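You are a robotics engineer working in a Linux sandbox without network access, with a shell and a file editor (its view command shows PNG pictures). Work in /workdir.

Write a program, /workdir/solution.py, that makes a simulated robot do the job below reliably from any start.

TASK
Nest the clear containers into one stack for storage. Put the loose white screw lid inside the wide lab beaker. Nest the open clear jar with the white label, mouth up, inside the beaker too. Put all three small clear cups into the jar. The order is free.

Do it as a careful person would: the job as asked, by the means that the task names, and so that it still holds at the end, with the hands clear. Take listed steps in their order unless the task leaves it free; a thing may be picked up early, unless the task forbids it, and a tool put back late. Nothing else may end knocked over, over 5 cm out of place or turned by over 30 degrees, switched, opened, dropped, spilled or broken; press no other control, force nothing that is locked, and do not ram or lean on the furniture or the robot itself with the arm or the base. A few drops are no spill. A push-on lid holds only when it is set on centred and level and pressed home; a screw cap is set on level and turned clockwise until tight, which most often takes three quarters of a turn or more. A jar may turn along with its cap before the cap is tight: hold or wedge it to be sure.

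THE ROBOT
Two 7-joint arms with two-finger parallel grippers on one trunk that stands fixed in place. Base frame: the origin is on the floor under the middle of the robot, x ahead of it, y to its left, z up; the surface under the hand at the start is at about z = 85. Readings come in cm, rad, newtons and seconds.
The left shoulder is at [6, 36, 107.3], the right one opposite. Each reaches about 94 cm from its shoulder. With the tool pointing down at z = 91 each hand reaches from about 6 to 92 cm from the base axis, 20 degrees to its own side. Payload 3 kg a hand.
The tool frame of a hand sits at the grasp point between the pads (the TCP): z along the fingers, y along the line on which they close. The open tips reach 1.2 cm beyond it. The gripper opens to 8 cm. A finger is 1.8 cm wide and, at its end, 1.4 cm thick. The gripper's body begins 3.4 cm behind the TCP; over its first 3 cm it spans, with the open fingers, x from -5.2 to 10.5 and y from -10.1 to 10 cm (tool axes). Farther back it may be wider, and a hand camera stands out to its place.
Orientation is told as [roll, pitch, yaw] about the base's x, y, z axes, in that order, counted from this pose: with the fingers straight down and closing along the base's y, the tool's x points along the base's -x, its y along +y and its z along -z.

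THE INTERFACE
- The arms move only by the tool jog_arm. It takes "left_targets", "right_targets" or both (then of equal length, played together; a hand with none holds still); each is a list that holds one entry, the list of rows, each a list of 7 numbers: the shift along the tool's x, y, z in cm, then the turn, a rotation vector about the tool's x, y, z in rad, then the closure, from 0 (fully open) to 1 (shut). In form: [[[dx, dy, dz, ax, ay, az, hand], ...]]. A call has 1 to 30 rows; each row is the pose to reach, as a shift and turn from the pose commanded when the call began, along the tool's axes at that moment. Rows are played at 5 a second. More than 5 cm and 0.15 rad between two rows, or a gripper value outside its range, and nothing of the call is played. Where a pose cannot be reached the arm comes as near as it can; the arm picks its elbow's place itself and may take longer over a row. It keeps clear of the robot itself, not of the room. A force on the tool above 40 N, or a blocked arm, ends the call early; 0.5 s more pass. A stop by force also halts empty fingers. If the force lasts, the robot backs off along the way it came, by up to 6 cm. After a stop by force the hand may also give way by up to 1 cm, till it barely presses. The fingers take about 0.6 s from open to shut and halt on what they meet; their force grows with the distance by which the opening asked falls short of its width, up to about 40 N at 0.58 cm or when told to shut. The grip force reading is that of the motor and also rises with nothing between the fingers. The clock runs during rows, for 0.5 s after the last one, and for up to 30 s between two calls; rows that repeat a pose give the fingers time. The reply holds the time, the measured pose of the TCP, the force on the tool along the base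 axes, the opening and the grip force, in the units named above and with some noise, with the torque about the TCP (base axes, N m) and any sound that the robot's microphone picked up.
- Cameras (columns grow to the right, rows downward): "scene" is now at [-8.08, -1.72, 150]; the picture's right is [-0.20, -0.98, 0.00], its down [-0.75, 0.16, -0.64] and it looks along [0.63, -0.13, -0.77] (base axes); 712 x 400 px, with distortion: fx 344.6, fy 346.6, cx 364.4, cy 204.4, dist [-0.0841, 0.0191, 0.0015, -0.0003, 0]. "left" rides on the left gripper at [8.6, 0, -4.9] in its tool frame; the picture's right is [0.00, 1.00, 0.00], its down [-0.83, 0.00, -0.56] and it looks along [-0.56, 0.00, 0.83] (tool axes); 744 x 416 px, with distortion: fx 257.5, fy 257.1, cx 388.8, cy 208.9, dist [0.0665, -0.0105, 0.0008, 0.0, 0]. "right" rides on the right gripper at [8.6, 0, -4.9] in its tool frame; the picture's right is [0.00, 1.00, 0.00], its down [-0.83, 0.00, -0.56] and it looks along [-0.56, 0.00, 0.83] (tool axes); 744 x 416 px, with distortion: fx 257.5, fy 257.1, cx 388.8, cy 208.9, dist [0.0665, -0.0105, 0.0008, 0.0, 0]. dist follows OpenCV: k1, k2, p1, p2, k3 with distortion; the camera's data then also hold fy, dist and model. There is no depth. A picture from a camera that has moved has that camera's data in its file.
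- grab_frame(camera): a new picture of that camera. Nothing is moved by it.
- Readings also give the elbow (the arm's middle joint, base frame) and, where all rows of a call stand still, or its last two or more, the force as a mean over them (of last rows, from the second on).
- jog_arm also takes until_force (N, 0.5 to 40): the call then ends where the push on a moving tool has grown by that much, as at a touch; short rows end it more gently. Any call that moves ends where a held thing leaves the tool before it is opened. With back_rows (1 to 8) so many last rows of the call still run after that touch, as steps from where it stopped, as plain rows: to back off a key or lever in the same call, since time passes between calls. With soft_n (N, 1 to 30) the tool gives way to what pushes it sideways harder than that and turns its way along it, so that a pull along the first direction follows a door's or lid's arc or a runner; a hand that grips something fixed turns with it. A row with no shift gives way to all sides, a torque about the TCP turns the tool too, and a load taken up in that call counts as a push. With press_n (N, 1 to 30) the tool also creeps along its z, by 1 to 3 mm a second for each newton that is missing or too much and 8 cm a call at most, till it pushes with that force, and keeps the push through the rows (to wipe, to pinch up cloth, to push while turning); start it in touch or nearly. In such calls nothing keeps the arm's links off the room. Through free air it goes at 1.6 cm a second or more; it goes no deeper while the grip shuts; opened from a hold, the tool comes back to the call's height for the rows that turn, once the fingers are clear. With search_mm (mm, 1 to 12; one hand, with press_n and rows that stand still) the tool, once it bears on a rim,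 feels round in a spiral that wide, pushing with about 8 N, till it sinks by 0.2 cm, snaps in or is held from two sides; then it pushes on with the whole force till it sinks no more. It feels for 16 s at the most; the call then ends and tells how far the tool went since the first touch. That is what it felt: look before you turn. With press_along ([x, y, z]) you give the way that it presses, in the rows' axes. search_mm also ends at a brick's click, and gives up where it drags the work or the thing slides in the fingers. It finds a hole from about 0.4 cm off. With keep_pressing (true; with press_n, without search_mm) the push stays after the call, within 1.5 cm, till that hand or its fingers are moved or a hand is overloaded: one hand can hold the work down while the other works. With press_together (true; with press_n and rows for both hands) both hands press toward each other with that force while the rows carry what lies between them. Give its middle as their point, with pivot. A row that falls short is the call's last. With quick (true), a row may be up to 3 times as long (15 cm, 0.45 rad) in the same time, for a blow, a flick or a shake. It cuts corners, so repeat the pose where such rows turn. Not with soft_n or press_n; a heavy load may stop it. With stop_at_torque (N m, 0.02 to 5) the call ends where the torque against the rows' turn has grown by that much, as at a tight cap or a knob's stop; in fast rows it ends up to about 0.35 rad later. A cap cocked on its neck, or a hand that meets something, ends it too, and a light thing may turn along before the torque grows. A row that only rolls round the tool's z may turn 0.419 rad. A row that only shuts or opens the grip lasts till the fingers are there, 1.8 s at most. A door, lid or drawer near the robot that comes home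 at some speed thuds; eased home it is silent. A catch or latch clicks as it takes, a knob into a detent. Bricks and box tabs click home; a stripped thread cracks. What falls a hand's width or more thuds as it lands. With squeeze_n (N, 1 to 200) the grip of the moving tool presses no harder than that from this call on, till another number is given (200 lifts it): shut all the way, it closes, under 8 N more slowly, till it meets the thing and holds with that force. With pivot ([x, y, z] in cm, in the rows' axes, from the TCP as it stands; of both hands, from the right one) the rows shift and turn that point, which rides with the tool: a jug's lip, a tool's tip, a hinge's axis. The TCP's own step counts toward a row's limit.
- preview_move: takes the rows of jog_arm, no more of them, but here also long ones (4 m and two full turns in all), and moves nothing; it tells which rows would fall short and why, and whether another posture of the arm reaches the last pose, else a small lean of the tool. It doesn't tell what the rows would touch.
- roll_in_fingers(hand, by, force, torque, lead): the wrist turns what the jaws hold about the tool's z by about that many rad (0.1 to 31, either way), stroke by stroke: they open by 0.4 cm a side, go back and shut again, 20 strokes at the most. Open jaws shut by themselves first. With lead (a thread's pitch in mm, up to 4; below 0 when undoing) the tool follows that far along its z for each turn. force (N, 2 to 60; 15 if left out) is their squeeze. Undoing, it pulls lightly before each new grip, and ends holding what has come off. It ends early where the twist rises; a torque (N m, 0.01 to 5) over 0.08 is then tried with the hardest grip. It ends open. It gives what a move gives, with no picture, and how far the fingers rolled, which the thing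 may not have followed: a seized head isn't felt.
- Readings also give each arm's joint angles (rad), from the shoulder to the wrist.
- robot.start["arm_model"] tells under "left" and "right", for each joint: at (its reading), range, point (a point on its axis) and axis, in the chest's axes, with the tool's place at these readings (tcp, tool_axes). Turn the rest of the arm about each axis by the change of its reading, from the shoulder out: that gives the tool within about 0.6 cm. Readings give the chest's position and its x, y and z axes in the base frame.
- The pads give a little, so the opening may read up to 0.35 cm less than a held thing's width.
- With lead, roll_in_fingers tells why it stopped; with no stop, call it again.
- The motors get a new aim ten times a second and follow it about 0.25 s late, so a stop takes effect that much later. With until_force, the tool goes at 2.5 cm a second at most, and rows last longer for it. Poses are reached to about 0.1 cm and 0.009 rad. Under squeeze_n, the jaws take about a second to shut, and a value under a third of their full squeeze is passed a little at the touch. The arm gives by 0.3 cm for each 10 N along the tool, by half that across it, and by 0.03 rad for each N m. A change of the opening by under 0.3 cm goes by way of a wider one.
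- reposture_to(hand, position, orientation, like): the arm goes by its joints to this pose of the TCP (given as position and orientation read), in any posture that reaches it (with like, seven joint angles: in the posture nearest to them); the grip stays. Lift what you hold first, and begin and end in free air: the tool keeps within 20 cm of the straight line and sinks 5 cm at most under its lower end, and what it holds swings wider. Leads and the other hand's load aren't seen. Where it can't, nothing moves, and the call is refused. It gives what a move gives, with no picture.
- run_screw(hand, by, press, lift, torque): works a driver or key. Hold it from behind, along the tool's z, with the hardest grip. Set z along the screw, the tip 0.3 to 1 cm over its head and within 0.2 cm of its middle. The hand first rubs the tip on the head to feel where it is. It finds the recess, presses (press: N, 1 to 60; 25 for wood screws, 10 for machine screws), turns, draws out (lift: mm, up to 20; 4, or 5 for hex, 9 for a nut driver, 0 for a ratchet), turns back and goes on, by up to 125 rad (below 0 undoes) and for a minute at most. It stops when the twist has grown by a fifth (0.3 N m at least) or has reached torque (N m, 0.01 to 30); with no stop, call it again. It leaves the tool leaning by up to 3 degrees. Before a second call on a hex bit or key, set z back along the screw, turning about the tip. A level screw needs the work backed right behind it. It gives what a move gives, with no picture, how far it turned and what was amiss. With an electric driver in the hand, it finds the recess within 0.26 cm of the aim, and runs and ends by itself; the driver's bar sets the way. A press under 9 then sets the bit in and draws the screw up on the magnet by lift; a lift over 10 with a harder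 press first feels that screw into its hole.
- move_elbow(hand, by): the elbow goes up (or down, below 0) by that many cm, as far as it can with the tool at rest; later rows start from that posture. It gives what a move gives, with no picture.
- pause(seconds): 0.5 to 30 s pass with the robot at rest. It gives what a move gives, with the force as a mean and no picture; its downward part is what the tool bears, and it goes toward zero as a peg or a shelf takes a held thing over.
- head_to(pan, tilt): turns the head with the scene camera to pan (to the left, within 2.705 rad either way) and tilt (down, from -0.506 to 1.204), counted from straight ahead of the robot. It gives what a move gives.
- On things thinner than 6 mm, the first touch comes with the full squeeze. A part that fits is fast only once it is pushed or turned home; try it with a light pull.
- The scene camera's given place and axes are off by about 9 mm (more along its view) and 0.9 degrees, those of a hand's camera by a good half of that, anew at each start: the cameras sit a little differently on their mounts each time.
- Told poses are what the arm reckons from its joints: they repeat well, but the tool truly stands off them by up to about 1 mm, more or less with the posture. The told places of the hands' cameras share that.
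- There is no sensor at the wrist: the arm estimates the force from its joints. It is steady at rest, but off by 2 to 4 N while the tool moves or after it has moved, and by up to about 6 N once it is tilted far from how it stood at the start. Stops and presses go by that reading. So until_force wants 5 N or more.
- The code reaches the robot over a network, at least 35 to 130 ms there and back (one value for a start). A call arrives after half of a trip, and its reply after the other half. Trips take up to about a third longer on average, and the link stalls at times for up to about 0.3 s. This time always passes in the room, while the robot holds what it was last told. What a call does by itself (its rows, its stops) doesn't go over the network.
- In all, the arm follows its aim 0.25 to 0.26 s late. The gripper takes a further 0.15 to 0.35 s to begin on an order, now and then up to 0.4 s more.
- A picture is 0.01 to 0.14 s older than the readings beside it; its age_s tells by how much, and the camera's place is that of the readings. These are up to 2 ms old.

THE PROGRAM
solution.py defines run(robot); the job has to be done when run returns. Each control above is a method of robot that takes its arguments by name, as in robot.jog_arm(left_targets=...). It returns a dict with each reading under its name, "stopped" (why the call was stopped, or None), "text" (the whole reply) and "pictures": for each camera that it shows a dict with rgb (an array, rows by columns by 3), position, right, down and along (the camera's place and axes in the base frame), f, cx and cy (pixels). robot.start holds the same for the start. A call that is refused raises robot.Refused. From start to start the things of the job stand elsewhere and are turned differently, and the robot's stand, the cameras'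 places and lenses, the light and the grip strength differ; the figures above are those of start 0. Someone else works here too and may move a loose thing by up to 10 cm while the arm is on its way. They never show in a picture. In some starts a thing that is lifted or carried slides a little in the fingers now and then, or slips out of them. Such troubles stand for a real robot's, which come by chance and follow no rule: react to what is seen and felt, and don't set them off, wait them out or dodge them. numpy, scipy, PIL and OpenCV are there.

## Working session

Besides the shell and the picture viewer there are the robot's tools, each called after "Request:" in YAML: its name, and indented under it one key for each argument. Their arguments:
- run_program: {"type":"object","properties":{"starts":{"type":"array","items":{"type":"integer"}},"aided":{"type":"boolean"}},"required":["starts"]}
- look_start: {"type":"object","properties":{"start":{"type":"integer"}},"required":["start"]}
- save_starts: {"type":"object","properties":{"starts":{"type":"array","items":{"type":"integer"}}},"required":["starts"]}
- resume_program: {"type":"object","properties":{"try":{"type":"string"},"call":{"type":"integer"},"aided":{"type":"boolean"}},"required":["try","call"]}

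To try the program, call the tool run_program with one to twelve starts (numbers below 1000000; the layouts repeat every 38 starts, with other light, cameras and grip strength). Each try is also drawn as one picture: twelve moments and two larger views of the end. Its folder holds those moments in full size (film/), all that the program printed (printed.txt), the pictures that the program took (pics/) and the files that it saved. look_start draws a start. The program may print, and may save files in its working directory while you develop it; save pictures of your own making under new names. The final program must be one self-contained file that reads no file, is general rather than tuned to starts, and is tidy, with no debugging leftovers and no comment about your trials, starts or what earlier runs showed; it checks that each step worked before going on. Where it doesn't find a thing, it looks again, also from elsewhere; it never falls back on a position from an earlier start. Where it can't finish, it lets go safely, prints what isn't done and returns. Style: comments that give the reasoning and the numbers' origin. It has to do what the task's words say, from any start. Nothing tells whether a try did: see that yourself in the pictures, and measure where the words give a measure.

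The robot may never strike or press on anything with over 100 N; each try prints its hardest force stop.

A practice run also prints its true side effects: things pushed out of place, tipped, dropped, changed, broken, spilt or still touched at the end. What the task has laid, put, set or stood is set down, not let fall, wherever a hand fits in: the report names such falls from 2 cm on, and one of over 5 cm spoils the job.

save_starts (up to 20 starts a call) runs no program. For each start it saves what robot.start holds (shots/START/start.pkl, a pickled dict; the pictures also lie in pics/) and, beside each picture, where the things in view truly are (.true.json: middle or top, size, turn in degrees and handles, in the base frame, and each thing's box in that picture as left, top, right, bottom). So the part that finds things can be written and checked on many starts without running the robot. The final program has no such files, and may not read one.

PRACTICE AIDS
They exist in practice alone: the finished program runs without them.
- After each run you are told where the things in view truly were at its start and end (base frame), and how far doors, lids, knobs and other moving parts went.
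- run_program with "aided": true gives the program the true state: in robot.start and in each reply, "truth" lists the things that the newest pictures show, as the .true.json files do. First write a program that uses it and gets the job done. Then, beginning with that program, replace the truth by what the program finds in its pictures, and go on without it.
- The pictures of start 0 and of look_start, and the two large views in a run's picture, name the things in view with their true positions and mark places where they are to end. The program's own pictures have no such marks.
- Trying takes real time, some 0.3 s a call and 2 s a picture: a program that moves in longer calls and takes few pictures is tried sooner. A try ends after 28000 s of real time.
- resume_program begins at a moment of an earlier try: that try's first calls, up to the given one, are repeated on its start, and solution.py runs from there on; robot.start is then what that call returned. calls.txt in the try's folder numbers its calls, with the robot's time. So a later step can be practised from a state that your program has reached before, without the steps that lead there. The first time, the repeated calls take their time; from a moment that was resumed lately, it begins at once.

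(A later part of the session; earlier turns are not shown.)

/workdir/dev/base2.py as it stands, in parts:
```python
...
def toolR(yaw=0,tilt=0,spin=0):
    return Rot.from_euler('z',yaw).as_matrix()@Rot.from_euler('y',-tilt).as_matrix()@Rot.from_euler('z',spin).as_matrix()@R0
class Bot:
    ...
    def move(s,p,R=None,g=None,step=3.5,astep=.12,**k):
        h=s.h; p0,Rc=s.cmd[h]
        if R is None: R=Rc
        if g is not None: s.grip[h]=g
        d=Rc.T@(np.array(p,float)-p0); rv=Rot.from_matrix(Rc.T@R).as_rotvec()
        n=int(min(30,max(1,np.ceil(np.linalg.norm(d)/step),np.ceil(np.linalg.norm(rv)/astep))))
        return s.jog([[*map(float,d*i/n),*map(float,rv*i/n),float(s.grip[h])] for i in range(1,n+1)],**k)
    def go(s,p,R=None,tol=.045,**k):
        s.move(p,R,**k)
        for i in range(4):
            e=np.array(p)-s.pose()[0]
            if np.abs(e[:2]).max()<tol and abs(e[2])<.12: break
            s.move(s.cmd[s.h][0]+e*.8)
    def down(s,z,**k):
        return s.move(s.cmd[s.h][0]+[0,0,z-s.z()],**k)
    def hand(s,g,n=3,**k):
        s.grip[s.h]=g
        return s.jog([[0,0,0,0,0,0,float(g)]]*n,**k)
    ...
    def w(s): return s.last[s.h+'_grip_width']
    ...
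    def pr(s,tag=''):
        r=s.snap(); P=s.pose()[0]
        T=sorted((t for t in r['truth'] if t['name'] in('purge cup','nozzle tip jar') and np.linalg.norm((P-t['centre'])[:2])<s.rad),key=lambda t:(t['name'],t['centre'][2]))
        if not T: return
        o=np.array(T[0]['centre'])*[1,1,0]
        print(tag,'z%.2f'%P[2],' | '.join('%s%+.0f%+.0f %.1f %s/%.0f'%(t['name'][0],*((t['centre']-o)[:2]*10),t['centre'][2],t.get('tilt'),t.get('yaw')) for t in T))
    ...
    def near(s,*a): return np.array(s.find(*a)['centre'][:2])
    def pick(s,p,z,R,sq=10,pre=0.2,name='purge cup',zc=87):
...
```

```bash
cd /workdir; ls; ls dev runs; cat dev/base2.py; cat dev/cam.py; cat dev/e24.py
```

```text
dev
pics
runs
shots
solution.py
start0
tools_list.py
v
dev:
aid.py
base.py
base2.py
cam.py
e1.py
e10.py
e11.py
e12.py
e13.py
e14.py
e15.py
e16.py
e17.py
e18.py
e19.py
e2.py
e20.py
e21.py
e22.py
e23.py
e24.py
e3.py
e4.py
e5.py
e6.py
e7.py
e8.py
e9.py
mont.py

runs:
003_start0
004_start0
005_start0
006_start0
007_start0
008_start0
009_start0
010_start0
010_start3
011_start0
012_start0
013_start0
014_start0
015_start0
016_start0
017_start0
018_start0
019_start0
020_start0
021_start0
022_start0
023_start0
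024_start0
025_start0
026_start114
026_start38
026_start76
027_start0
028_start114
028_start152
028_start38
028_start76
import numpy as np, pickle, time
from scipy.spatial.transform import Rotation as Rot
R0=np.diag([-1.,1,-1])
def ori2R(o): return Rot.from_euler('xyz',o).as_matrix()@R0
def toolR(yaw=0,tilt=0,spin=0):
    return Rot.from_euler('z',yaw).as_matrix()@Rot.from_euler('y',-tilt).as_matrix()@Rot.from_euler('z',spin).as_matrix()@R0
class Bot:
    h='right'; rad=4; quiet=False
    def __init__(s,robot,grip=None):
        s.r=robot; s.last=robot.pause(seconds=.5); s.grip=grip or {'left':0.,'right':0.}; s.log=[]
        s.cmd={h:s.pose(h) for h in('left','right')}
    def pose(s,h=None):
        h=h or s.h; return np.array(s.last[h+'_position']),ori2R(s.last[h+'_orientation'])
    def z(s): return s.pose()[0][2]
    def jog(s,rows,**k):
        h=s.h; s.last=s.r.jog_arm(**{h+'_targets':[rows]},**k)
        p,R=s.cmd[h]; s.cmd[h]=(p+R@rows[-1][:3],R@Rot.from_rotvec(rows[-1][3:6]).as_matrix())
        if s.last['stopped']: print('STOP',s.last['stopped'][:90]); s.cmd[h]=s.pose()
        elif 'press_n' in k:
            p,R=s.cmd[h]; m=s.pose()[0]; f=np.array(s.last[h+'_wrist_force'])
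            s.cmd[h]=(p+R[:,2]*((m-p)@R[:,2]-.03*f@R[:,2]),R)
        return s.last
    def move(s,p,R=None,g=None,step=3.5,astep=.12,**k):
        h=s.h; p0,Rc=s.cmd[h]
        if R is None: R=Rc
        if g is not None: s.grip[h]=g
        d=Rc.T@(np.array(p,float)-p0); rv=Rot.from_matrix(Rc.T@R).as_rotvec()
        n=int(min(30,max(1,np.ceil(np.linalg.norm(d)/step),np.ceil(np.linalg.norm(rv)/astep))))
        return s.jog([[*map(float,d*i/n),*map(float,rv*i/n),float(s.grip[h])] for i in range(1,n+1)],**k)
    def go(s,p,R=None,tol=.045,**k):
        s.move(p,R,**k)
        for i in range(4):
            e=np.array(p)-s.pose()[0]
            if np.abs(e[:2]).max()<tol and abs(e[2])<.12: break
            s.move(s.cmd[s.h][0]+e*.8)
    def down(s,z,**k):
        return s.move(s.cmd[s.h][0]+[0,0,z-s.z()],**k)
    def hand(s,g,n=3,**k):
        s.grip[s.h]=g
        return s.jog([[0,0,0,0,0,0,float(g)]]*n,**k)
    def snap(s,c=None,tag=''):
        c=c or s.h; r=s.r.grab_frame(camera=c); s.last={**s.last,**r}
        s.log.append((tag,c,s.last)); return r
    def save(s): pickle.dump(s.log,open('log.pkl','wb'))
    def w(s): return s.last[s.h+'_grip_width']
    def f(s): return s.last[s.h+'_wrist_force']
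    def pr(s,tag=''):
        r=s.snap(); P=s.pose()[0]
        T=sorted((t for t in r['truth'] if t['name'] in('purge cup','nozzle tip jar') and np.linalg.norm((P-t['centre'])[:2])<s.rad),key=lambda t:(t['name'],t['centre'][2]))
        if not T: return
        o=np.array(T[0]['centre'])*[1,1,0]
        print(tag,'z%.2f'%P[2],' | '.join('%s%+.0f%+.0f %.1f %s/%.0f'%(t['name'][0],*((t['centre']-o)[:2]*10),t['centre'][2],t.get('tilt'),t.get('yaw')) for t in T))
    def find(s,p,z=87,name='purge cup'):
        T=[t for t in s.snap()['truth'] if t['name']==name]
        return min(T,key=lambda t:np.linalg.norm(np.array(t['centre'])-[*p,z]))
    def near(s,*a): return np.array(s.find(*a)['centre'][:2])
    def pick(s,p,z,R,sq=10,pre=0.2,name='purge cup',zc=87):
        for k in range(5):
            s.move([*p,z+6],R,g=pre); t=s.find(p,zc,name); q=np.array(t['centre'][:2])
            if t['tilt']>20: raise SystemExit('lying')
            if np.linalg.norm(q-p)>.5: p=q; continue
            p=q; s.go([*p,z+1.5],R); s.down(z); s.hand(1.,squeeze_n=sq)
            if s.w()>3: return p
            s.hand(pre)
import numpy as np, cv2
def proj(pic,P):
    P=np.asarray(P,float)
    d=P-np.asarray(pic['position'])
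    z=d@pic['along']; x=d@pic['right']/z; y=d@pic['down']/z
    k1,k2,p1,p2,k3=pic['dist']; r2=x*x+y*y; f=1+r2*(k1+r2*(k2+r2*k3))
    xd=x*f+2*p1*x*y+p2*(r2+2*x*x); yd=y*f+p1*(r2+2*y*y)+2*p2*x*y
    return np.stack([pic['f']*xd+pic['cx'],pic['fy']*yd+pic['cy']],-1)
def ray(pic,uv):
    K=np.array([[pic['f'],0,pic['cx']],[0,pic['fy'],pic['cy']],[0,0,1]])
    n=cv2.undistortPointsIter(np.asarray(uv,float).reshape(-1,1,2),K,np.asarray(pic['dist'],float),None,None,(3,50,1e-9))[:,0]
    return n[:,:1]*pic['right']+n[:,1:]*pic['down']+pic['along']
def plane(pic,c,u,v,w,h,s):
    a=(np.arange(int(w*s))+.5)/s-w/2; b=(np.arange(int(h*s))+.5)/s-h/2
    P=np.array(c,float)+a[None,:,None]*np.array(u,float)+b[:,None,None]*np.array(v,float)
    uv=proj(pic,P).astype(np.float32)
    im=cv2.remap(pic['rgb'][...,::-1],uv[...,0],uv[...,1],cv2.INTER_CUBIC)
    return im
def grid(im,w,h,s,col=(0,255,255)):
    im=im.copy()
    for i in range(-int(w/2),int(w/2)+1):
        for j in range(-int(h/2),int(h/2)+1):
            cv2.circle(im,(int((i+w/2)*s),int((j+h/2)*s)),2 if (i%5==0 and j%5==0) else 1,col if (i or j) else (0,0,255),-1)
    return im
def run(robot):
    b=Bot(robot); R=toolR()
    rng=np.random.default_rng(int(robot.start['pictures']['scene']['rgb'].sum()))
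    J=np.array([63,15.6])
    def bring(h,a,z,sq):
        nonlocal J
        b.h=h; Rs=toolR(spin=rng.uniform(-.3,.3))
        b.move([*a,104],R,step=4.5)
        for k in range(4):
            a=b.pick(a,89.65,R,sq=sq); b.move([*a,91],R,step=.3)
            if b.w()<3: continue
            b.move([*a,100],R,step=1.5)
            if b.w()<3: continue
            b.move([*J,100.5],Rs)
            if b.w()<3: continue
            J=b.near(J,89.4,'nozzle tip jar'); b.go([*J,z],Rs)
            if b.w()>3: break
        J=b.near(J,89.4,'nozzle tip jar'); b.go([*J,z],Rs)
    def wob(amp,N=8):
        rows=[]
        for i in range(1,N+1):
            a=i*np.pi/3; m=amp*min(1,(N-i))
            rows.append([0,0,0,float(m*np.cos(a)),float(m*np.sin(a)),0,1.])
        return rows
    def push(zend):
        F=12; amp=.015; zl=1e9
        for k in range(14):
            z=b.z()
            if zl-z<.12:
                if F<20: F+=4
                else: amp+=.015
                if amp>.065: break
            zl=z
            r=b.jog(wob(amp),press_n=F,pivot=[0,0,float(z-93.5)]); b.pr('F %s/%.3f f=%s'%(F,amp,b.f()[2],))
            if b.z()<zend: break
        b.down(b.z()+.3); b.hand(.35); b.down(101); b.pr('end')
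    b.move([60,-25,117],R)
    bring('left',[70.9,13.1],99,8); b.down(95.15,step=.5); b.hand(.35); b.down(101); b.pr('put'); b.move([52,40,118],R,step=4.5)
    bring('right',[72.9,-13.2],99.2,20); b.down(97.8,step=.3); b.pr('in'); push(95.25)
    bring('right',[72.5,-24.1],99.2,20); b.down(97.8,step=.3); b.pr('in'); push(95.25)
```

View /workdir/start0/pics/000_scene.png

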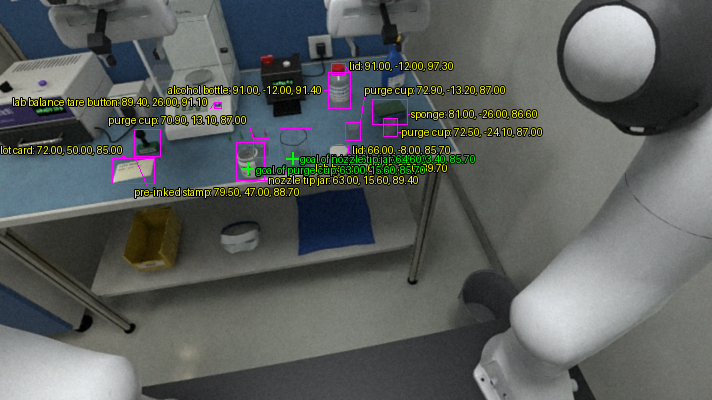

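```bash
cd /workdir; for d in runs/028* runs/026* runs/027*; do echo == $d; head -12 $d/printed.txt | cut -c1-170; done
```

```text
== runs/028_start114
put z101.06 n+0+0 89.4 0/-175 | p+1+0 92.0 3/-105
in z97.78 n+0+0 89.4 0/-175 | p+1+0 92.0 3/-105 | p+0+0 95.1 0/44
F 12/0.015 f=10.5 z96.74 n+0+0 89.4 1/-175 | p+0+0 91.7 1/-105 | p+0+0 94.1 0/43
F 12/0.015 f=11.1 z96.63 n+0+0 89.4 0/-175 | p+0+0 91.7 1/-105 | p+0+0 94.0 0/43
F 16/0.015 f=14.2 z96.53 n+0+0 89.4 0/-175 | p+0-1 91.7 2/-105 | p+0+0 93.9 1/43
F 20/0.015 f=20.2 z96.39 n+0+0 89.4 0/-175 | p+1+0 91.6 2/-105 | p+1+0 93.8 0/43
F 20/0.015 f=20.6 z96.39 n+0+0 89.4 0/-175 | p+1+0 91.6 2/-105 | p+1+0 93.8 1/43
F 20/0.030 f=15.1 z95.71 n+0+0 89.4 0/-176 | p+0-1 91.4 2/-106 | p+0-1 93.7 1/42
F 20/0.030 f=20.1 z95.05 n+0+0 89.4 1/-176 | p+0-1 91.3 2/-106 | p+0-1 93.6 1/42
end z100.01 n+0+0 89.4 0/-176 | p+0-1 91.3 3/-106 | p+0+0 93.6 2/42
in z98.98 n+0+0 89.8 35/-174 | p-3+9 91.6 42/-114 | p-7+25 93.5 42/36 | p+1-3 96.4 4/97
F 12/0.015 f=13.0 z99.19 n+0+0 89.8 33/-174 | p-3+8 91.6 41/-114 | p-7+25 93.6 41/37 | p+1-4 96.6 3/97
== runs/028_start152
put z101.02 n+0+0 89.4 0/-175 | p+2+0 87.4 0/-70
in z97.75 n+0+0 89.4 0/-175 | p+2+0 87.4 0/-70 | p+0+2 95.0 5/31
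F 12/0.015 f=0.8 z95.25 n+0+0 89.4 0/-175 | p+2+0 87.4 0/-70 | p+0+1 92.5 5/31
F 12/0.015 f=12.6 z94.99 n+0+0 89.4 0/-175 | p+1+1 87.4 0/-70 | p+0+2 92.3 5/31
end z100.55 n+0+0 89.4 0/-175 | p+1+1 87.4 0/-70 | p+0+2 92.0 4/33
in z97.76 n+0+0 89.4 0/-175 | p+1+1 87.4 0/-70 | p+0+2 92.0 4/33 | p-1+0 95.1 0/128
F 12/0.015 f=11.4 z97.10 n+0+0 89.4 0/-176 | p+2+1 87.4 0/-71 | p+0+2 91.9 3/32 | p+0+1 94.5 1/127
F 12/0.015 f=13.7 z96.99 n+0+0 89.4 0/-177 | p+2+0 87.4 0/-72 | p+1+1 91.9 3/31 | p+0+0 94.4 1/126
F 16/0.015 f=15.6 z96.89 n+0+0 89.4 1/-177 | p+1+0 87.4 1/-73 | p+0+1 91.9 3/30 | p+0+0 94.3 1/126
F 20/0.015 f=20.6 z96.80 n+0+0 89.4 1/-178 | p+1+0 87.4 1/-74 | p+0+1 92.0 2/29 | p+0+1 94.2 1/126
F 20/0.030 f=19.4 z96.68 n+0+0 89.4 1/-180 | p+2+0 87.4 1/-75 | p+1+1 92.0 3/28 | p+1+0 94.2 3/125
F 20/0.045 f=19.2 z96.25 n+0+0 89.4 0/179 | p+1+0 87.4 0/-76 | p+0+1 92.0 2/26 | p+0+0 94.2 2/124
== runs/028_start38
put z101.03 n+0+0 89.4 0/-175 | p+0+1 92.0 2/-87
in z97.79 n+0+0 89.4 0/-175 | p+0+1 92.0 2/-87 | p+0+0 95.1 0/44
F 12/0.015 f=10.5 z97.03 n+0+0 89.4 0/-175 | p+0+1 92.0 1/-87 | p+0+1 94.4 1/43
F 12/0.015 f=12.2 z96.98 n+0+0 89.4 0/-177 | p+0+1 92.0 1/-89 | p+0+1 94.4 1/43
F 16/0.015 f=17.1 z96.90 n+0+0 89.4 0/-177 | p+0+0 92.0 1/-89 | p+0+0 94.3 1/43
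F 20/0.015 f=16.1 z96.64 n+0+0 89.4 0/-178 | p+0+0 92.0 1/-90 | p+0+0 94.3 1/43
F 20/0.015 f=19.2 z96.26 n+0+0 89.4 0/-179 | p+0+1 92.0 2/-91 | p+1+0 94.3 2/43
F 20/0.015 f=17.4 z95.78 n+0+0 89.4 0/-180 | p+0+1 92.0 1/-92 | p+1+1 94.3 1/42
F 20/0.015 f=19.8 z95.75 n+0+0 89.4 0/-180 | p+0+1 92.0 1/-92 | p+1+1 94.3 1/42
F 20/0.030 f=19.2 z95.17 n+0+0 89.4 0/180 | p+0+1 92.0 1/-92 | p+0+0 94.3 1/42
end z99.92 n+0+0 89.4 0/180 | p-1+1 92.0 1/-92 | p+0+0 94.3 1/43
in z99.06 n+0+0 89.8 34/-178 | p-3+15 92.0 33/-94 | p-6+29 94.1 33/42 | p+0-3 96.4 3/110
== runs/028_start76
put z100.90 n+0+0 89.4 0/-175 | p+0+0 91.9 1/-73
in z97.78 n+0+0 89.4 0/-175 | p+0+0 91.9 1/-73 | p+1+0 95.2 0/23
F 12/0.015 f=7.2 z96.97 n+0+0 89.4 1/-175 | p+0+0 91.9 1/-73 | p+0+0 94.3 0/24
F 12/0.015 f=12.0 z96.84 n+0+0 89.4 0/-175 | p+0+0 91.9 0/-74 | p+0+0 94.3 0/24
F 12/0.015 f=13.7 z96.85 n+0+0 89.4 0/-176 | p+0+0 91.9 0/-74 | p+0+0 94.3 0/24
F 16/0.015 f=17.8 z96.83 n+0+0 89.4 0/-176 | p+0-1 91.9 0/-74 | p+0+0 94.3 0/25
F 20/0.015 f=19.8 z96.84 n+0+0 89.4 0/-176 | p+1+0 91.9 0/-74 | p+1+0 94.3 0/25
F 20/0.030 f=18.0 z96.46 n+0+0 89.4 0/-175 | p+0+0 92.0 1/-73 | p+0+0 94.3 1/26
F 20/0.030 f=20.8 z96.24 n+0+0 89.4 0/-175 | p+1+0 92.0 0/-73 | p+0+0 94.3 1/26
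F 20/0.030 f=17.5 z95.93 n+0+0 89.4 0/-175 | p+0+0 92.0 1/-73 | p+0+0 94.3 1/26
F 20/0.030 f=19.7 z95.69 n+0+0 89.4 0/-175 | p+0+0 92.0 0/-73 | p+0+0 94.3 0/26
F 20/0.030 f=18.2 z95.69 n+0+0 89.4 0/-175 | p+1+0 92.0 0/-73 | p+0+0 94.3 0/26
== runs/026_start114
put [63.02, 15.66, 103.96] n 63.0 15.6 89.4 0/-175.0 | p 63.0 15.6 91.9 1/-92.0
put [63.05, 15.57, 103.99] n 63.0 15.6 89.4 0/-175.0 | p 63.0 15.6 92.0 1/-92.0 | p 63.0 15.6 94.7 1/44.0
put [63.02, 15.57, 103.99] n 63.0 15.6 89.4 0/-175.0 | p 63.0 15.6 92.0 0/-92.0 | p 63.0 15.6 97.4 0/95.0 | p 63.0 15.6 94.7 1/44.0
F 8/0.015 f=6.2 [63.02, 15.58, 100.09] n 63.0 15.6 89.4 0/-175.0 | p 63.1 15.6 91.5 1/-92.0 | p 63.0 15.6 96.9 1/95.0 | p 63.0 15.6 94.2 1/44.0
F 8/0.015 f=7.8 [63.07, 15.61, 99.88] n 63.0 15.6 89.4 0/-175.0 | p 63.0 15.6 91.3 1/-92.0 | p 63.0 15.6 96.6 0/95.0 | p 63.0 15.6 93.9 0/44.0
F 8/0.015 f=7.9 [63.04, 15.63, 99.88] n 63.0 15.6 89.4 0/-175.0 | p 63.0 15.7 91.3 1/-92.0 | p 63.0 15.6 96.6 0/95.0 | p 63.0 15.6 93.9 0/44.0
F 12/0.015 f=10.5 [63.04, 15.64, 99.85] n 63.0 15.6 89.4 0/-175.0 | p 63.1 15.7 91.3 1/-92.0 | p 63.0 15.6 96.6 0/95.0 | p 63.0 15.7 93.9 0/44.0
F 16/0.015 f=15.9 [63.05, 15.66, 99.77] n 63.0 15.6 89.4 1/-175.0 | p 63.1 15.7 91.2 1/-92.0 | p 63.1 15.7 96.5 0/95.0 | p 63.1 15.7 93.9 0/44.0
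F 20/0.015 f=19.9 [63.04, 15.67, 99.78] n 63.1 15.7 89.4 0/-175.0 | p 63.1 15.7 91.2 1/-92.0 | p 63.1 15.7 96.6 1/96.0 | p 63.1 15.7 93.9 1/45.0
F 24/0.015 f=24.7 [63.03, 15.69, 99.77] n 63.1 15.7 89.4 0/-175.0 | p 63.2 15.7 91.2 1/-92.0 | p 63.1 15.7 96.6 1/95.0 | p 63.1 15.7 93.9 1/45.0
F 24/0.030 f=24.7 [63.07, 15.69, 99.77] n 63.1 15.7 89.4 1/-175.0 | p 63.2 15.8 91.2 1/-92.0 | p 63.1 15.7 96.6 1/95.0 | p 63.1 15.7 93.9 1/45.0
F 24/0.045 f=23.7 [63.09, 15.71, 99.66] n 63.1 15.7 89.4 1/-175.0 | p 63.2 15.8 91.2 2/-91.0 | p 63.1 15.7 96.4 1/95.0 | p 63.2 15.8 93.9 1/45.0
== runs/026_start38
put [62.98, 15.67, 103.98] n 63.0 15.6 89.4 0/-175.0 | p 63.0 15.7 92.0 2/-87.0
STOP stopped in row 6 (right hand): the held thing left the tool; the commanded pose is now the measured one
Traceback (most recent call last):
  File "solution.py", line 78, in run
    bring('right',[72.9,-13.2],97.9); bring('right',[72.5,-24.1],100.6)
    ~~~~~^^^^^^^^^^^^^^^^^^^^^^^^^^^
  File "solution.py", line 70, in bring
    a=b.pick(a,89.7,R,sq=8); b.move(h,[*a,104],R); b.move(h,[*J,104],Rs)
== runs/026_start76
put [62.95, 15.65, 104.03] n 63.0 15.6 89.4 0/-175.0 | p 63.0 15.5 91.9 2/-70.0
put [62.93, 15.63, 103.94] n 63.0 15.6 89.4 0/-175.0 | p 63.0 15.5 91.9 2/-70.0 | p 63.0 15.6 94.6 2/29.0
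put [63.02, 15.58, 103.92] n 63.0 15.6 89.4 0/-175.0 | p 63.0 15.7 91.6 3/-70.0 | p 63.0 15.9 97.6 20/103.0 | p 63.0 15.6 94.2 4/30.0
F 8/0.015 f=0.8 [62.99, 15.62, 99.64] n 63.0 15.6 89.4 0/-175.0 | p 63.0 15.7 91.6 4/-70.0 | p 63.0 16.0 97.6 37/106.0 | p 63.0 15.6 94.2 4/30.0
F 8/0.015 f=5.6 [63.07, 15.62, 98.74] n 63.0 15.8 89.5 3/-175.0 | p 63.0 16.1 91.7 1/-70.0 | p 63.0 16.6 97.7 48/110.0 | p 63.0 16.0 94.3 1/30.0
F 8/0.015 f=4.7 [62.97, 15.68, 97.81] n 63.0 15.7 89.4 1/-175.0 | p 63.0 15.6 91.4 5/-70.0 | p 63.0 16.9 97.3 67/126.0 | p 63.0 15.9 94.0 6/30.0
F 8/0.015 f=7.6 [63.0, 15.69, 97.68] n 63.0 15.7 89.4 1/-175.0 | p 63.0 15.6 91.4 6/-70.0 | p 63.1 16.9 97.3 68/126.0 | p 63.0 15.8 94.0 6/30.0
F 12/0.015 f=11.6 [63.0, 15.7, 97.58] n 63.0 15.7 89.4 1/-175.0 | p 63.1 15.5 91.4 6/-70.0 | p 63.1 16.9 97.3 68/125.0 | p 63.0 15.8 94.0 7/31.0
F 16/0.015 f=15.9 [63.07, 15.78, 97.47] n 63.1 15.7 89.4 1/-175.0 | p 63.1 15.6 91.4 7/-69.0 | p 63.1 17.1 97.2 69/125.0 | p 63.1 15.9 94.0 8/31.0
F 20/0.015 f=19.3 [63.11, 15.75, 97.38] n 63.1 15.7 89.4 1/-175.0 | p 63.2 15.5 91.4 7/-69.0 | p 63.1 17.0 97.2 69/124.0 | p 63.1 15.9 93.9 8/32.0
F 24/0.015 f=23.1 [63.14, 15.79, 97.33] n 63.1 15.7 89.4 1/-175.0 | p 63.2 15.5 91.4 8/-69.0 | p 63.2 17.0 97.1 70/126.0 | p 63.2 15.9 93.9 9/32.0
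F 24/0.030 f=21.6 [63.14, 15.76, 96.92] n 63.1 15.7 89.4 1/-175.0 | p 63.2 15.5 91.1 9/-69.0 | p 63.2 17.0 96.7 70/126.0 | p 63.2 15.9 93.5 9/32.0
== runs/027_start0
dn [64.99, -9.97, 103.49] [0.002, 0.0, 0.0]
up [65.0, -10.0, 104.89] [0.0, 0.002, 0.0]
dn [64.97, -9.99, 103.48] [-0.002, -0.005, -0.002]
up [64.97, -10.01, 104.87] [-0.002, -0.005, 0.0]
dn [64.96, -9.98, 103.48] [-0.002, -0.005, 0.0]
up [64.98, -9.99, 104.86] [-0.002, -0.005, 0.0]
dn [64.95, -9.98, 103.52] [-0.002, -0.005, 0.0]
up [64.99, -9.99, 104.91] [-0.002, -0.005, 0.0]
still [64.99, -9.98, 104.93] [-0.002, -0.005, 0.0]
dn.2 [64.99, -10.01, 104.71] [-0.002, -0.005, 0.0]
dn.2 [64.99, -10.0, 104.59] [-0.002, -0.005, 0.0]
dn.2 [64.99, -9.99, 104.4] [-0.002, -0.005, 0.0]
```

```bash
cd /workdir; for d in 011 012 013 016 017 018 019 022; do echo == $d; head -14 runs/${d}_start0/printed.txt | cut -c1-190; done
```

```text
== 011
 t= 4.7 [72.58, -24.09, 95.62] 6.4 [('noz', [63.0, 15.6, 89.4], 0, -175.0), ('pur', [70.9, 13.1, 87.0], 0, -77.0), ('pur', [70.5, -23.3, 87.0], 0, 102.0), ('pur', [72.9, -13.2, 87.0], 0, 37.
 t= 5.6 [70.47, -23.34, 95.52] 6.4 [('noz', [63.0, 15.6, 89.4], 0, -175.0), ('pur', [70.9, 13.1, 87.0], 0, -77.0), ('pur', [65.5, -21.2, 87.0], 0, 99.0), ('pur', [72.9, -13.2, 87.0], 0, 37.0
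 t= 6.6 [65.46, -21.19, 95.63] 6.4 [('noz', [63.0, 15.6, 89.4], 0, -175.0), ('pur', [70.9, 13.1, 87.0], 0, -77.0), ('pur', [65.5, -21.2, 87.0], 0, 99.0), ('pur', [72.9, -13.2, 87.0], 0, 37.0
 t= 15.5 [72.87, -13.17, 94.98] 3.63 [('noz', [63.0, 15.6, 89.4], 0, -175.0), ('pur', [70.9, 13.1, 87.0], 0, -77.0), ('pur', [72.9, -13.3, 92.3], 1, 110.0), ('pur', [72.9, -13.2, 87.0], 0, 3
pressed 20.1 [72.96, -13.22, 92.23] [-0.003, -0.009, -0.004] F [-1.0, 0.3, 4.7] w 3.63 gf 9.2
lifted t= 20.9 [72.92, -13.23, 93.43] 3.63 [('noz', [63.0, 15.6, 89.4], 0, -175.0), ('pur', [70.9, 13.1, 87.0], 0, -77.0), ('pur', [72.9, -13.3, 90.7], 1, 110.0), ('pur', [73.0, -13.3, 87.0]
  wait t= 22.0 [72.93, -13.22, 93.46] 3.63 [('noz', [63.0, 15.6, 89.4], 0, -175.0), ('pur', [70.9, 13.1, 87.0], 0, -77.0), ('pur', [73.0, -13.3, 90.8], 1, 110.0), ('pur', [73.0, -13.3, 87.0]
pressed 25.1 [72.97, -13.18, 92.22] [0.0, 0.0, 0.005] F [0.0, 0.5, 5.2] w 3.63 gf 9.8
lifted t= 25.8 [72.93, -13.21, 93.43] 3.63 [('noz', [63.0, 15.6, 89.4], 0, -175.0), ('pur', [70.9, 13.1, 87.0], 0, -77.0), ('pur', [72.9, -13.3, 90.7], 1, 111.0), ('pur', [72.8, -13.3, 87.0]
  wait t= 27.0 [72.92, -13.22, 93.45] 3.63 [('noz', [63.0, 15.6, 89.4], 0, -175.0), ('pur', [70.9, 13.1, 87.0], 0, -77.0), ('pur', [72.9, -13.3, 90.8], 1, 111.0), ('pur', [72.8, -13.3, 87.0]
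  wait t= 28.1 [72.92, -13.22, 93.45] 3.63 [('noz', [63.0, 15.6, 89.4], 0, -175.0), ('pur', [70.9, 13.1, 87.0], 0, -77.0), ('pur', [72.9, -13.3, 90.8], 1, 111.0), ('pur', [72.8, -13.3, 87.0]
  wait t= 29.2 [72.92, -13.22, 93.45] 3.63 [('noz', [63.0, 15.6, 89.4], 0, -175.0), ('pur', [70.9, 13.1, 87.0], 0, -77.0), ('pur', [72.9, -13.3, 90.8], 1, 111.0), ('pur', [72.8, -13.3, 87.0]
 t= 34.7 [62.85, 15.54, 103.98] 3.63 [('noz', [63.0, 15.6, 89.4], 0, -175.0), ('pur', [70.9, 13.1, 87.0], 0, -77.0), ('pur', [62.9, 15.5, 101.3], 1, 110.0), ('pur', [72.8, -13.3, 87.0], 0, 3
trial 0 t= 41.1 [63.01, 15.48, 96.01] 4.83 [('noz', [63.0, 15.6, 89.4], 0, -175.0), ('pur', [70.9, 13.1, 87.0], 0, -77.0), ('pur', [63.5, 15.6, 87.4], 0, 115.0), ('pur', [72.8, -13.3, 87.0],
== 012
 t= 4.9 [72.48, -24.11, 95.7] 6.4 [('noz', [63.0, 15.6, 89.4], 0, -175.0), ('pur', [70.9, 13.1, 87.0], 0, -77.0), ('pur', [72.5, -24.1, 87.0], 0, 103.0), ('pur', [72.9, -13.2, 87.0], 0, 37.0
 t= 13.6 [72.89, -13.18, 95.05] 3.7 [('noz', [63.0, 15.6, 89.4], 0, -175.0), ('pur', [70.9, 13.1, 87.0], 0, -77.0), ('pur', [72.9, -13.2, 92.4], 1, 104.0), ('pur', [72.9, -13.2, 87.0], 0, 37
 t= 20.3 [72.87, -13.18, 95.67] 6.4 [('noz', [63.0, 15.6, 89.4], 0, -175.0), ('pur', [70.9, 13.1, 87.0], 0, -77.0), ('pur', [72.9, -13.2, 89.7], 1, 103.0), ('pur', [73.0, -13.2, 87.0], 0, 37
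 t= 30.4 [63.15, 15.61, 101.79] 3.76 [('noz', [63.0, 15.6, 89.4], 0, -175.0), ('pur', [70.9, 13.1, 87.0], 0, -77.0), ('pur', [63.0, 15.6, 101.9], 0, 102.0), ('pur', [63.0, 15.6, 99.2], 0, 36
 t= 32.0 [63.08, 15.58, 98.9] 3.76 [('noz', [63.0, 15.6, 89.4], 0, -175.0), ('pur', [70.9, 13.1, 87.0], 0, -77.0), ('pur', [63.0, 15.5, 99.0], 0, 102.0), ('pur', [63.0, 15.5, 96.3], 0, 36.0)
== 013
above t= 34.7 [63.01, 15.57, 98.9] 3.76 [('noz', [63.0, 15.6, 89.4], 0, -175.0), ('pur', [70.9, 13.1, 87.0], 0, -77.0), ('pur', [62.9, 15.5, 99.0], 0, 103.0), ('pur', [62.9, 15.5, 96.3], 0, 
low 37.4 [63.0, 15.66, 95.28] [-0.001, -0.003, -0.005] F [-1.7, 0.4, 1.0] w 3.76 gf 6.2
low t= 37.4 [63.0, 15.66, 95.28] 3.76 [('noz', [63.0, 15.6, 89.4], 0, -175.0), ('pur', [70.9, 13.1, 87.0], 0, -77.0), ('pur', [62.9, 15.6, 95.4], 0, 102.0), ('pur', [62.9, 15.6, 92.7], 0, 36
released t= 39.0 [63.0, 15.66, 95.28] 5.14 [('noz', [63.0, 15.6, 89.4], 0, -175.0), ('pur', [70.9, 13.1, 87.0], 0, -77.0), ('pur', [63.0, 15.6, 94.8], 0, 102.0), ('pur', [63.0, 15.6, 92.0], 
up t= 43.2 [63.01, 15.56, 99.58] 2.66 [('noz', [63.0, 15.6, 89.4], 0, -175.0), ('pur', [70.9, 13.1, 87.0], 0, -77.0), ('pur', [63.0, 15.6, 94.8], 0, 102.0), ('pur', [63.0, 15.6, 92.0], 0, 36
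push F=2.4 t= 45.2 [62.98, 15.61, 97.89] 2.66 [('noz', [63.0, 15.6, 89.4], 0, -175.0), ('pur', [70.9, 13.1, 87.0], 0, -77.0), ('pur', [63.0, 15.6, 94.7], 0, 102.0), ('pur', [63.0, 15.6, 92.0
push F=5.8 t= 46.3 [63.02, 15.63, 97.85] 2.66 [('noz', [63.0, 15.6, 89.4], 0, -175.0), ('pur', [70.9, 13.1, 87.0], 0, -77.0), ('pur', [63.0, 15.6, 94.6], 0, 102.0), ('pur', [63.0, 15.6, 92.0
push F=13.7 t= 47.7 [63.0, 15.65, 97.65] 2.66 [('noz', [63.0, 15.6, 89.4], 0, -174.0), ('pur', [70.9, 13.1, 87.0], 0, -77.0), ('pur', [63.0, 15.6, 94.5], 0, 103.0), ('pur', [63.0, 15.6, 92.0
push F=27.2 t= 49.4 [63.05, 15.66, 97.65] 2.66 [('noz', [63.1, 15.6, 89.4], 0, -175.0), ('pur', [70.9, 13.1, 87.0], 0, -77.0), ('pur', [63.1, 15.7, 94.5], 0, 103.0), ('pur', [63.1, 15.6, 91.
end t= 50.6 [62.94, 15.5, 100.03] 2.66 [('noz', [63.1, 15.6, 89.4], 0, -175.0), ('pur', [70.9, 13.1, 87.0], 0, -77.0), ('pur', [63.1, 15.6, 94.5], 0, 103.0), ('pur', [63.0, 15.6, 92.0], 0, 3
== 016
touch 24.1 [63.03, 15.57, 94.98] [0.0, -0.003, -0.246] F [-0.8, -0.1, 1.3] w 3.75 gf 4.6
low t= 25.6 [62.97, 15.69, 94.98] 3.75 n 63.0 15.6 89.4 0/-174.0 | p 63.0 15.7 92.3 1/90.0
released t= 27.1 [62.96, 15.69, 94.98] 4.35 n 63.0 15.6 89.4 0/-174.0 | p 63.0 15.7 91.8 2/82.0
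regrip t= 31.3 [62.98, 15.71, 95.05] 0.0 n 63.3 13.7 89.4 0/-161.0 | p 63.3 13.8 91.8 3/96.0
end t= 32.6 [62.97, 15.58, 101.89] 0.0 n 63.3 13.7 89.4 0/-161.0 | p 63.3 13.8 91.8 3/96.0
== 017
grip t= 50.1 [63.02, 15.62, 96.79] 3.49 n 63.0 15.6 89.4 0/-175.0 | p 63.0 15.6 94.8 0/102.0 | p 63.0 15.6 92.0 1/36.0
F 6 amp 0.06 f=[0.2, -1.3, 5.9] t= 55.6 [63.0, 15.69, 96.09] 3.46 n 62.9 15.5 89.4 0/-177.0 | p 63.0 15.6 94.1 2/105.0 | p 62.9 15.6 91.8 2/34.0
F 6 amp 0.12 f=[-0.4, 0.5, 4.9] t= 61.0 [63.07, 15.67, 95.2] 3.6 n 63.1 15.4 89.5 4/-178.0 | p 63.0 15.6 93.2 2/107.0 | p 62.9 15.7 91.0 4/34.0
end t= 62.0 [63.04, 15.65, 96.8] 3.45 n 63.0 15.4 89.4 0/-177.0 | p 62.9 15.6 94.9 3/107.0 | p 62.9 15.6 90.9 7/34.0
== 018
 t= 47.7 [67.44, 14.01, 101.27] 6.34 p 70.9 13.1 87.0 0/-77.0
 t= 56.5 [69.95, 13.06, 92.35] 6.45 p 70.9 13.1 87.0 0/-77.0
 t= 64.3 [70.19, 12.82, 91.32] 6.43 p 70.9 13.1 87.0 0/-77.0
 t= 72.0 [70.27, 12.81, 91.58] 6.34 p 70.9 13.1 87.0 0/-77.0
Traceback (most recent call last):
  File "solution.py", line 66, in run
    a=b.pick(a,89.5,R,sq=25); b.move(h,[*a,104],R)
                                       ^^^^^^^^
TypeError: Value after * must be an iterable, not NoneType
== 019
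 t= 54.0 [70.88, 13.05, 95.54] 6.4 p 70.9 13.1 87.0 0/-77.0
 t= 62.0 [62.99, 15.57, 104.02] 3.49 n 63.5 16.4 89.4 0/-177.0 | p 62.9 15.6 101.0 2/-72.0 | p 63.4 16.4 94.3 7/107.0 | p 63.6 16.6 91.9 5/34.0
above t= 63.6 [63.57, 16.46, 101.8] 3.49 n 63.5 16.4 89.4 0/-177.0 | p 63.5 16.4 98.8 2/-73.0 | p 63.4 16.4 94.3 7/107.0 | p 63.6 16.6 91.9 5/34.0
nested t= 65.4 [63.45, 16.41, 100.11] 3.49 n 63.1 16.1 89.4 0/-178.0 | p 63.4 16.4 97.1 2/-72.0 | p 63.2 16.1 93.7 9/105.0 | p 62.9 15.9 91.3 10/33.0
== 022
tilt f=[0.9, 1.6, 0.5] t= 74.7 [62.98, 16.39, 99.68] 3.58 n 63.0 15.7 89.4 1/-175.0 | p 63.0 16.1 97.1 6/-77.0 | p 63.0 15.8 94.5 6/107.0 | p 63.0 15.5 91.8 5/38.0
f=[0.2, -0.1, 0.5] t= 77.0 [62.98, 16.39, 99.01] 3.58 n 62.9 15.6 89.4 0/-175.0 | p 63.0 16.1 96.4 7/-76.0 | p 62.9 15.7 93.8 9/108.0 | p 62.9 15.3 91.2 8/38.0
f=[-0.9, 1.3, 1.7] t= 79.2 [63.0, 16.33, 98.24] 3.58 n 62.9 15.6 89.4 0/-175.0 | p 63.0 16.0 95.6 7/-76.0 | p 63.0 15.7 93.1 5/108.0 | p 62.9 15.5 90.4 5/38.0
f=[-0.4, 1.4, -0.7] t= 81.5 [63.02, 16.27, 97.34] 3.58 n 62.9 15.7 89.4 1/-175.0 | p 63.0 15.9 94.8 7/-76.0 | p 63.0 15.8 92.0 1/104.0 | p 62.9 15.2 87.5 1/32.0
f=[0.0, 2.0, 2.1] t= 83.7 [63.01, 16.08, 97.04] 3.57 n 63.0 15.6 89.4 1/-175.0 | p 63.0 15.8 94.5 5/-75.0 | p 63.0 15.7 92.0 0/104.0 | p 62.9 15.2 87.4 1/33.0
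f=[0.5, 1.7, 4.1] t= 86.0 [63.03, 16.07, 96.93] 3.55 n 63.0 15.7 89.4 1/-173.0 | p 63.0 15.9 94.4 4/-74.0 | p 63.0 15.8 92.0 0/106.0 | p 63.0 15.3 87.4 1/34.0
f=[-1.8, 1.1, 2.0] t= 88.9 [63.04, 16.11, 96.82] 3.52 n 63.0 15.8 89.4 1/-173.0 | p 63.0 15.9 94.3 2/-73.0 | p 63.0 15.9 92.0 0/106.0 | p 62.9 15.4 87.4 1/35.0
f=[-1.5, -0.2, 2.1] t= 91.1 [63.05, 16.1, 96.78] 3.54 n 62.9 15.8 89.4 0/-173.0 | p 63.0 16.0 94.3 2/-73.0 | p 63.0 15.9 92.0 0/106.0 | p 62.9 15.4 87.4 0/34.0
f=[0.0, 0.7, 3.3] t= 93.9 [63.05, 16.1, 96.79] 3.61 n 62.9 15.9 89.4 1/-173.0 | p 62.9 16.0 94.3 1/-73.0 | p 62.9 15.9 92.0 0/106.0 | p 62.9 15.4 87.5 1/34.0
back f=[0.1, -0.8, 4.3] t= 95.5 [63.03, 15.53, 96.82] 3.64 n 62.9 16.0 89.5 3/-173.0 | p 62.9 15.7 94.4 6/-73.0 | p 62.9 15.9 92.1 4/106.0 | p 62.9 15.7 87.5 3/34.0
end t= 98.4 [62.99, 15.67, 100.71] 5.17 n 62.9 16.2 89.4 0/-173.0 | p 62.9 16.1 94.3 2/-73.0 | p 62.9 16.2 92.0 1/106.0 | p 62.9 15.8 87.4 0/34.0
```

```bash
cd /workdir; cat > dev/e25.py <<'E'
def run(robot):
    b=Bot(robot); R=toolR()
    rng=np.random.default_rng(int(robot.start['pictures']['scene']['rgb'].sum()))
    J=np.array([63,15.6]); Z=rng.choice([97.,98.2,99.5]); print('Z',Z)
    def bring(h,a,sq=8):
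        nonlocal J
        b.h=h; Rs=toolR(spin=rng.uniform(-.3,.3))
        b.move([*a,104],R,step=4.5)
        for k in range(4):
            a=b.pick(a,89.65,R,sq=sq); b.move([*a,91],R,step=.3)
            if b.w()<3: continue
            b.move([*a,104],R,step=1.5)
            if b.w()<3: continue
            b.move([*J,104],Rs)
            if b.w()<3: continue
            J=b.near(J,89.4,'nozzle tip jar')
            T=[t['centre'][2] for t in b.last['truth'] if t['name']=='purge cup' and np.linalg.norm(J-t['centre'][:2])<2 and t['centre'][2]<99]
            z=max([Z]+[t+2+4.2 for t in T if t>91])
            b.go([*J,z+1],Rs)
            if b.w()>3: break
        b.down(z,step=.5); b.hand(.35); b.down(103); b.pr('put %.1f'%z)
    b.move([60,-25,117],R)
    bring('left',[70.9,13.1]); b.move([52,40,118],R,step=4.5)
    bring('right',[72.9,-13.2])
    bring('right',[72.5,-24.1])
E
cat dev/base2.py dev/e25.py > solution.py
```

```text
(no output)
```

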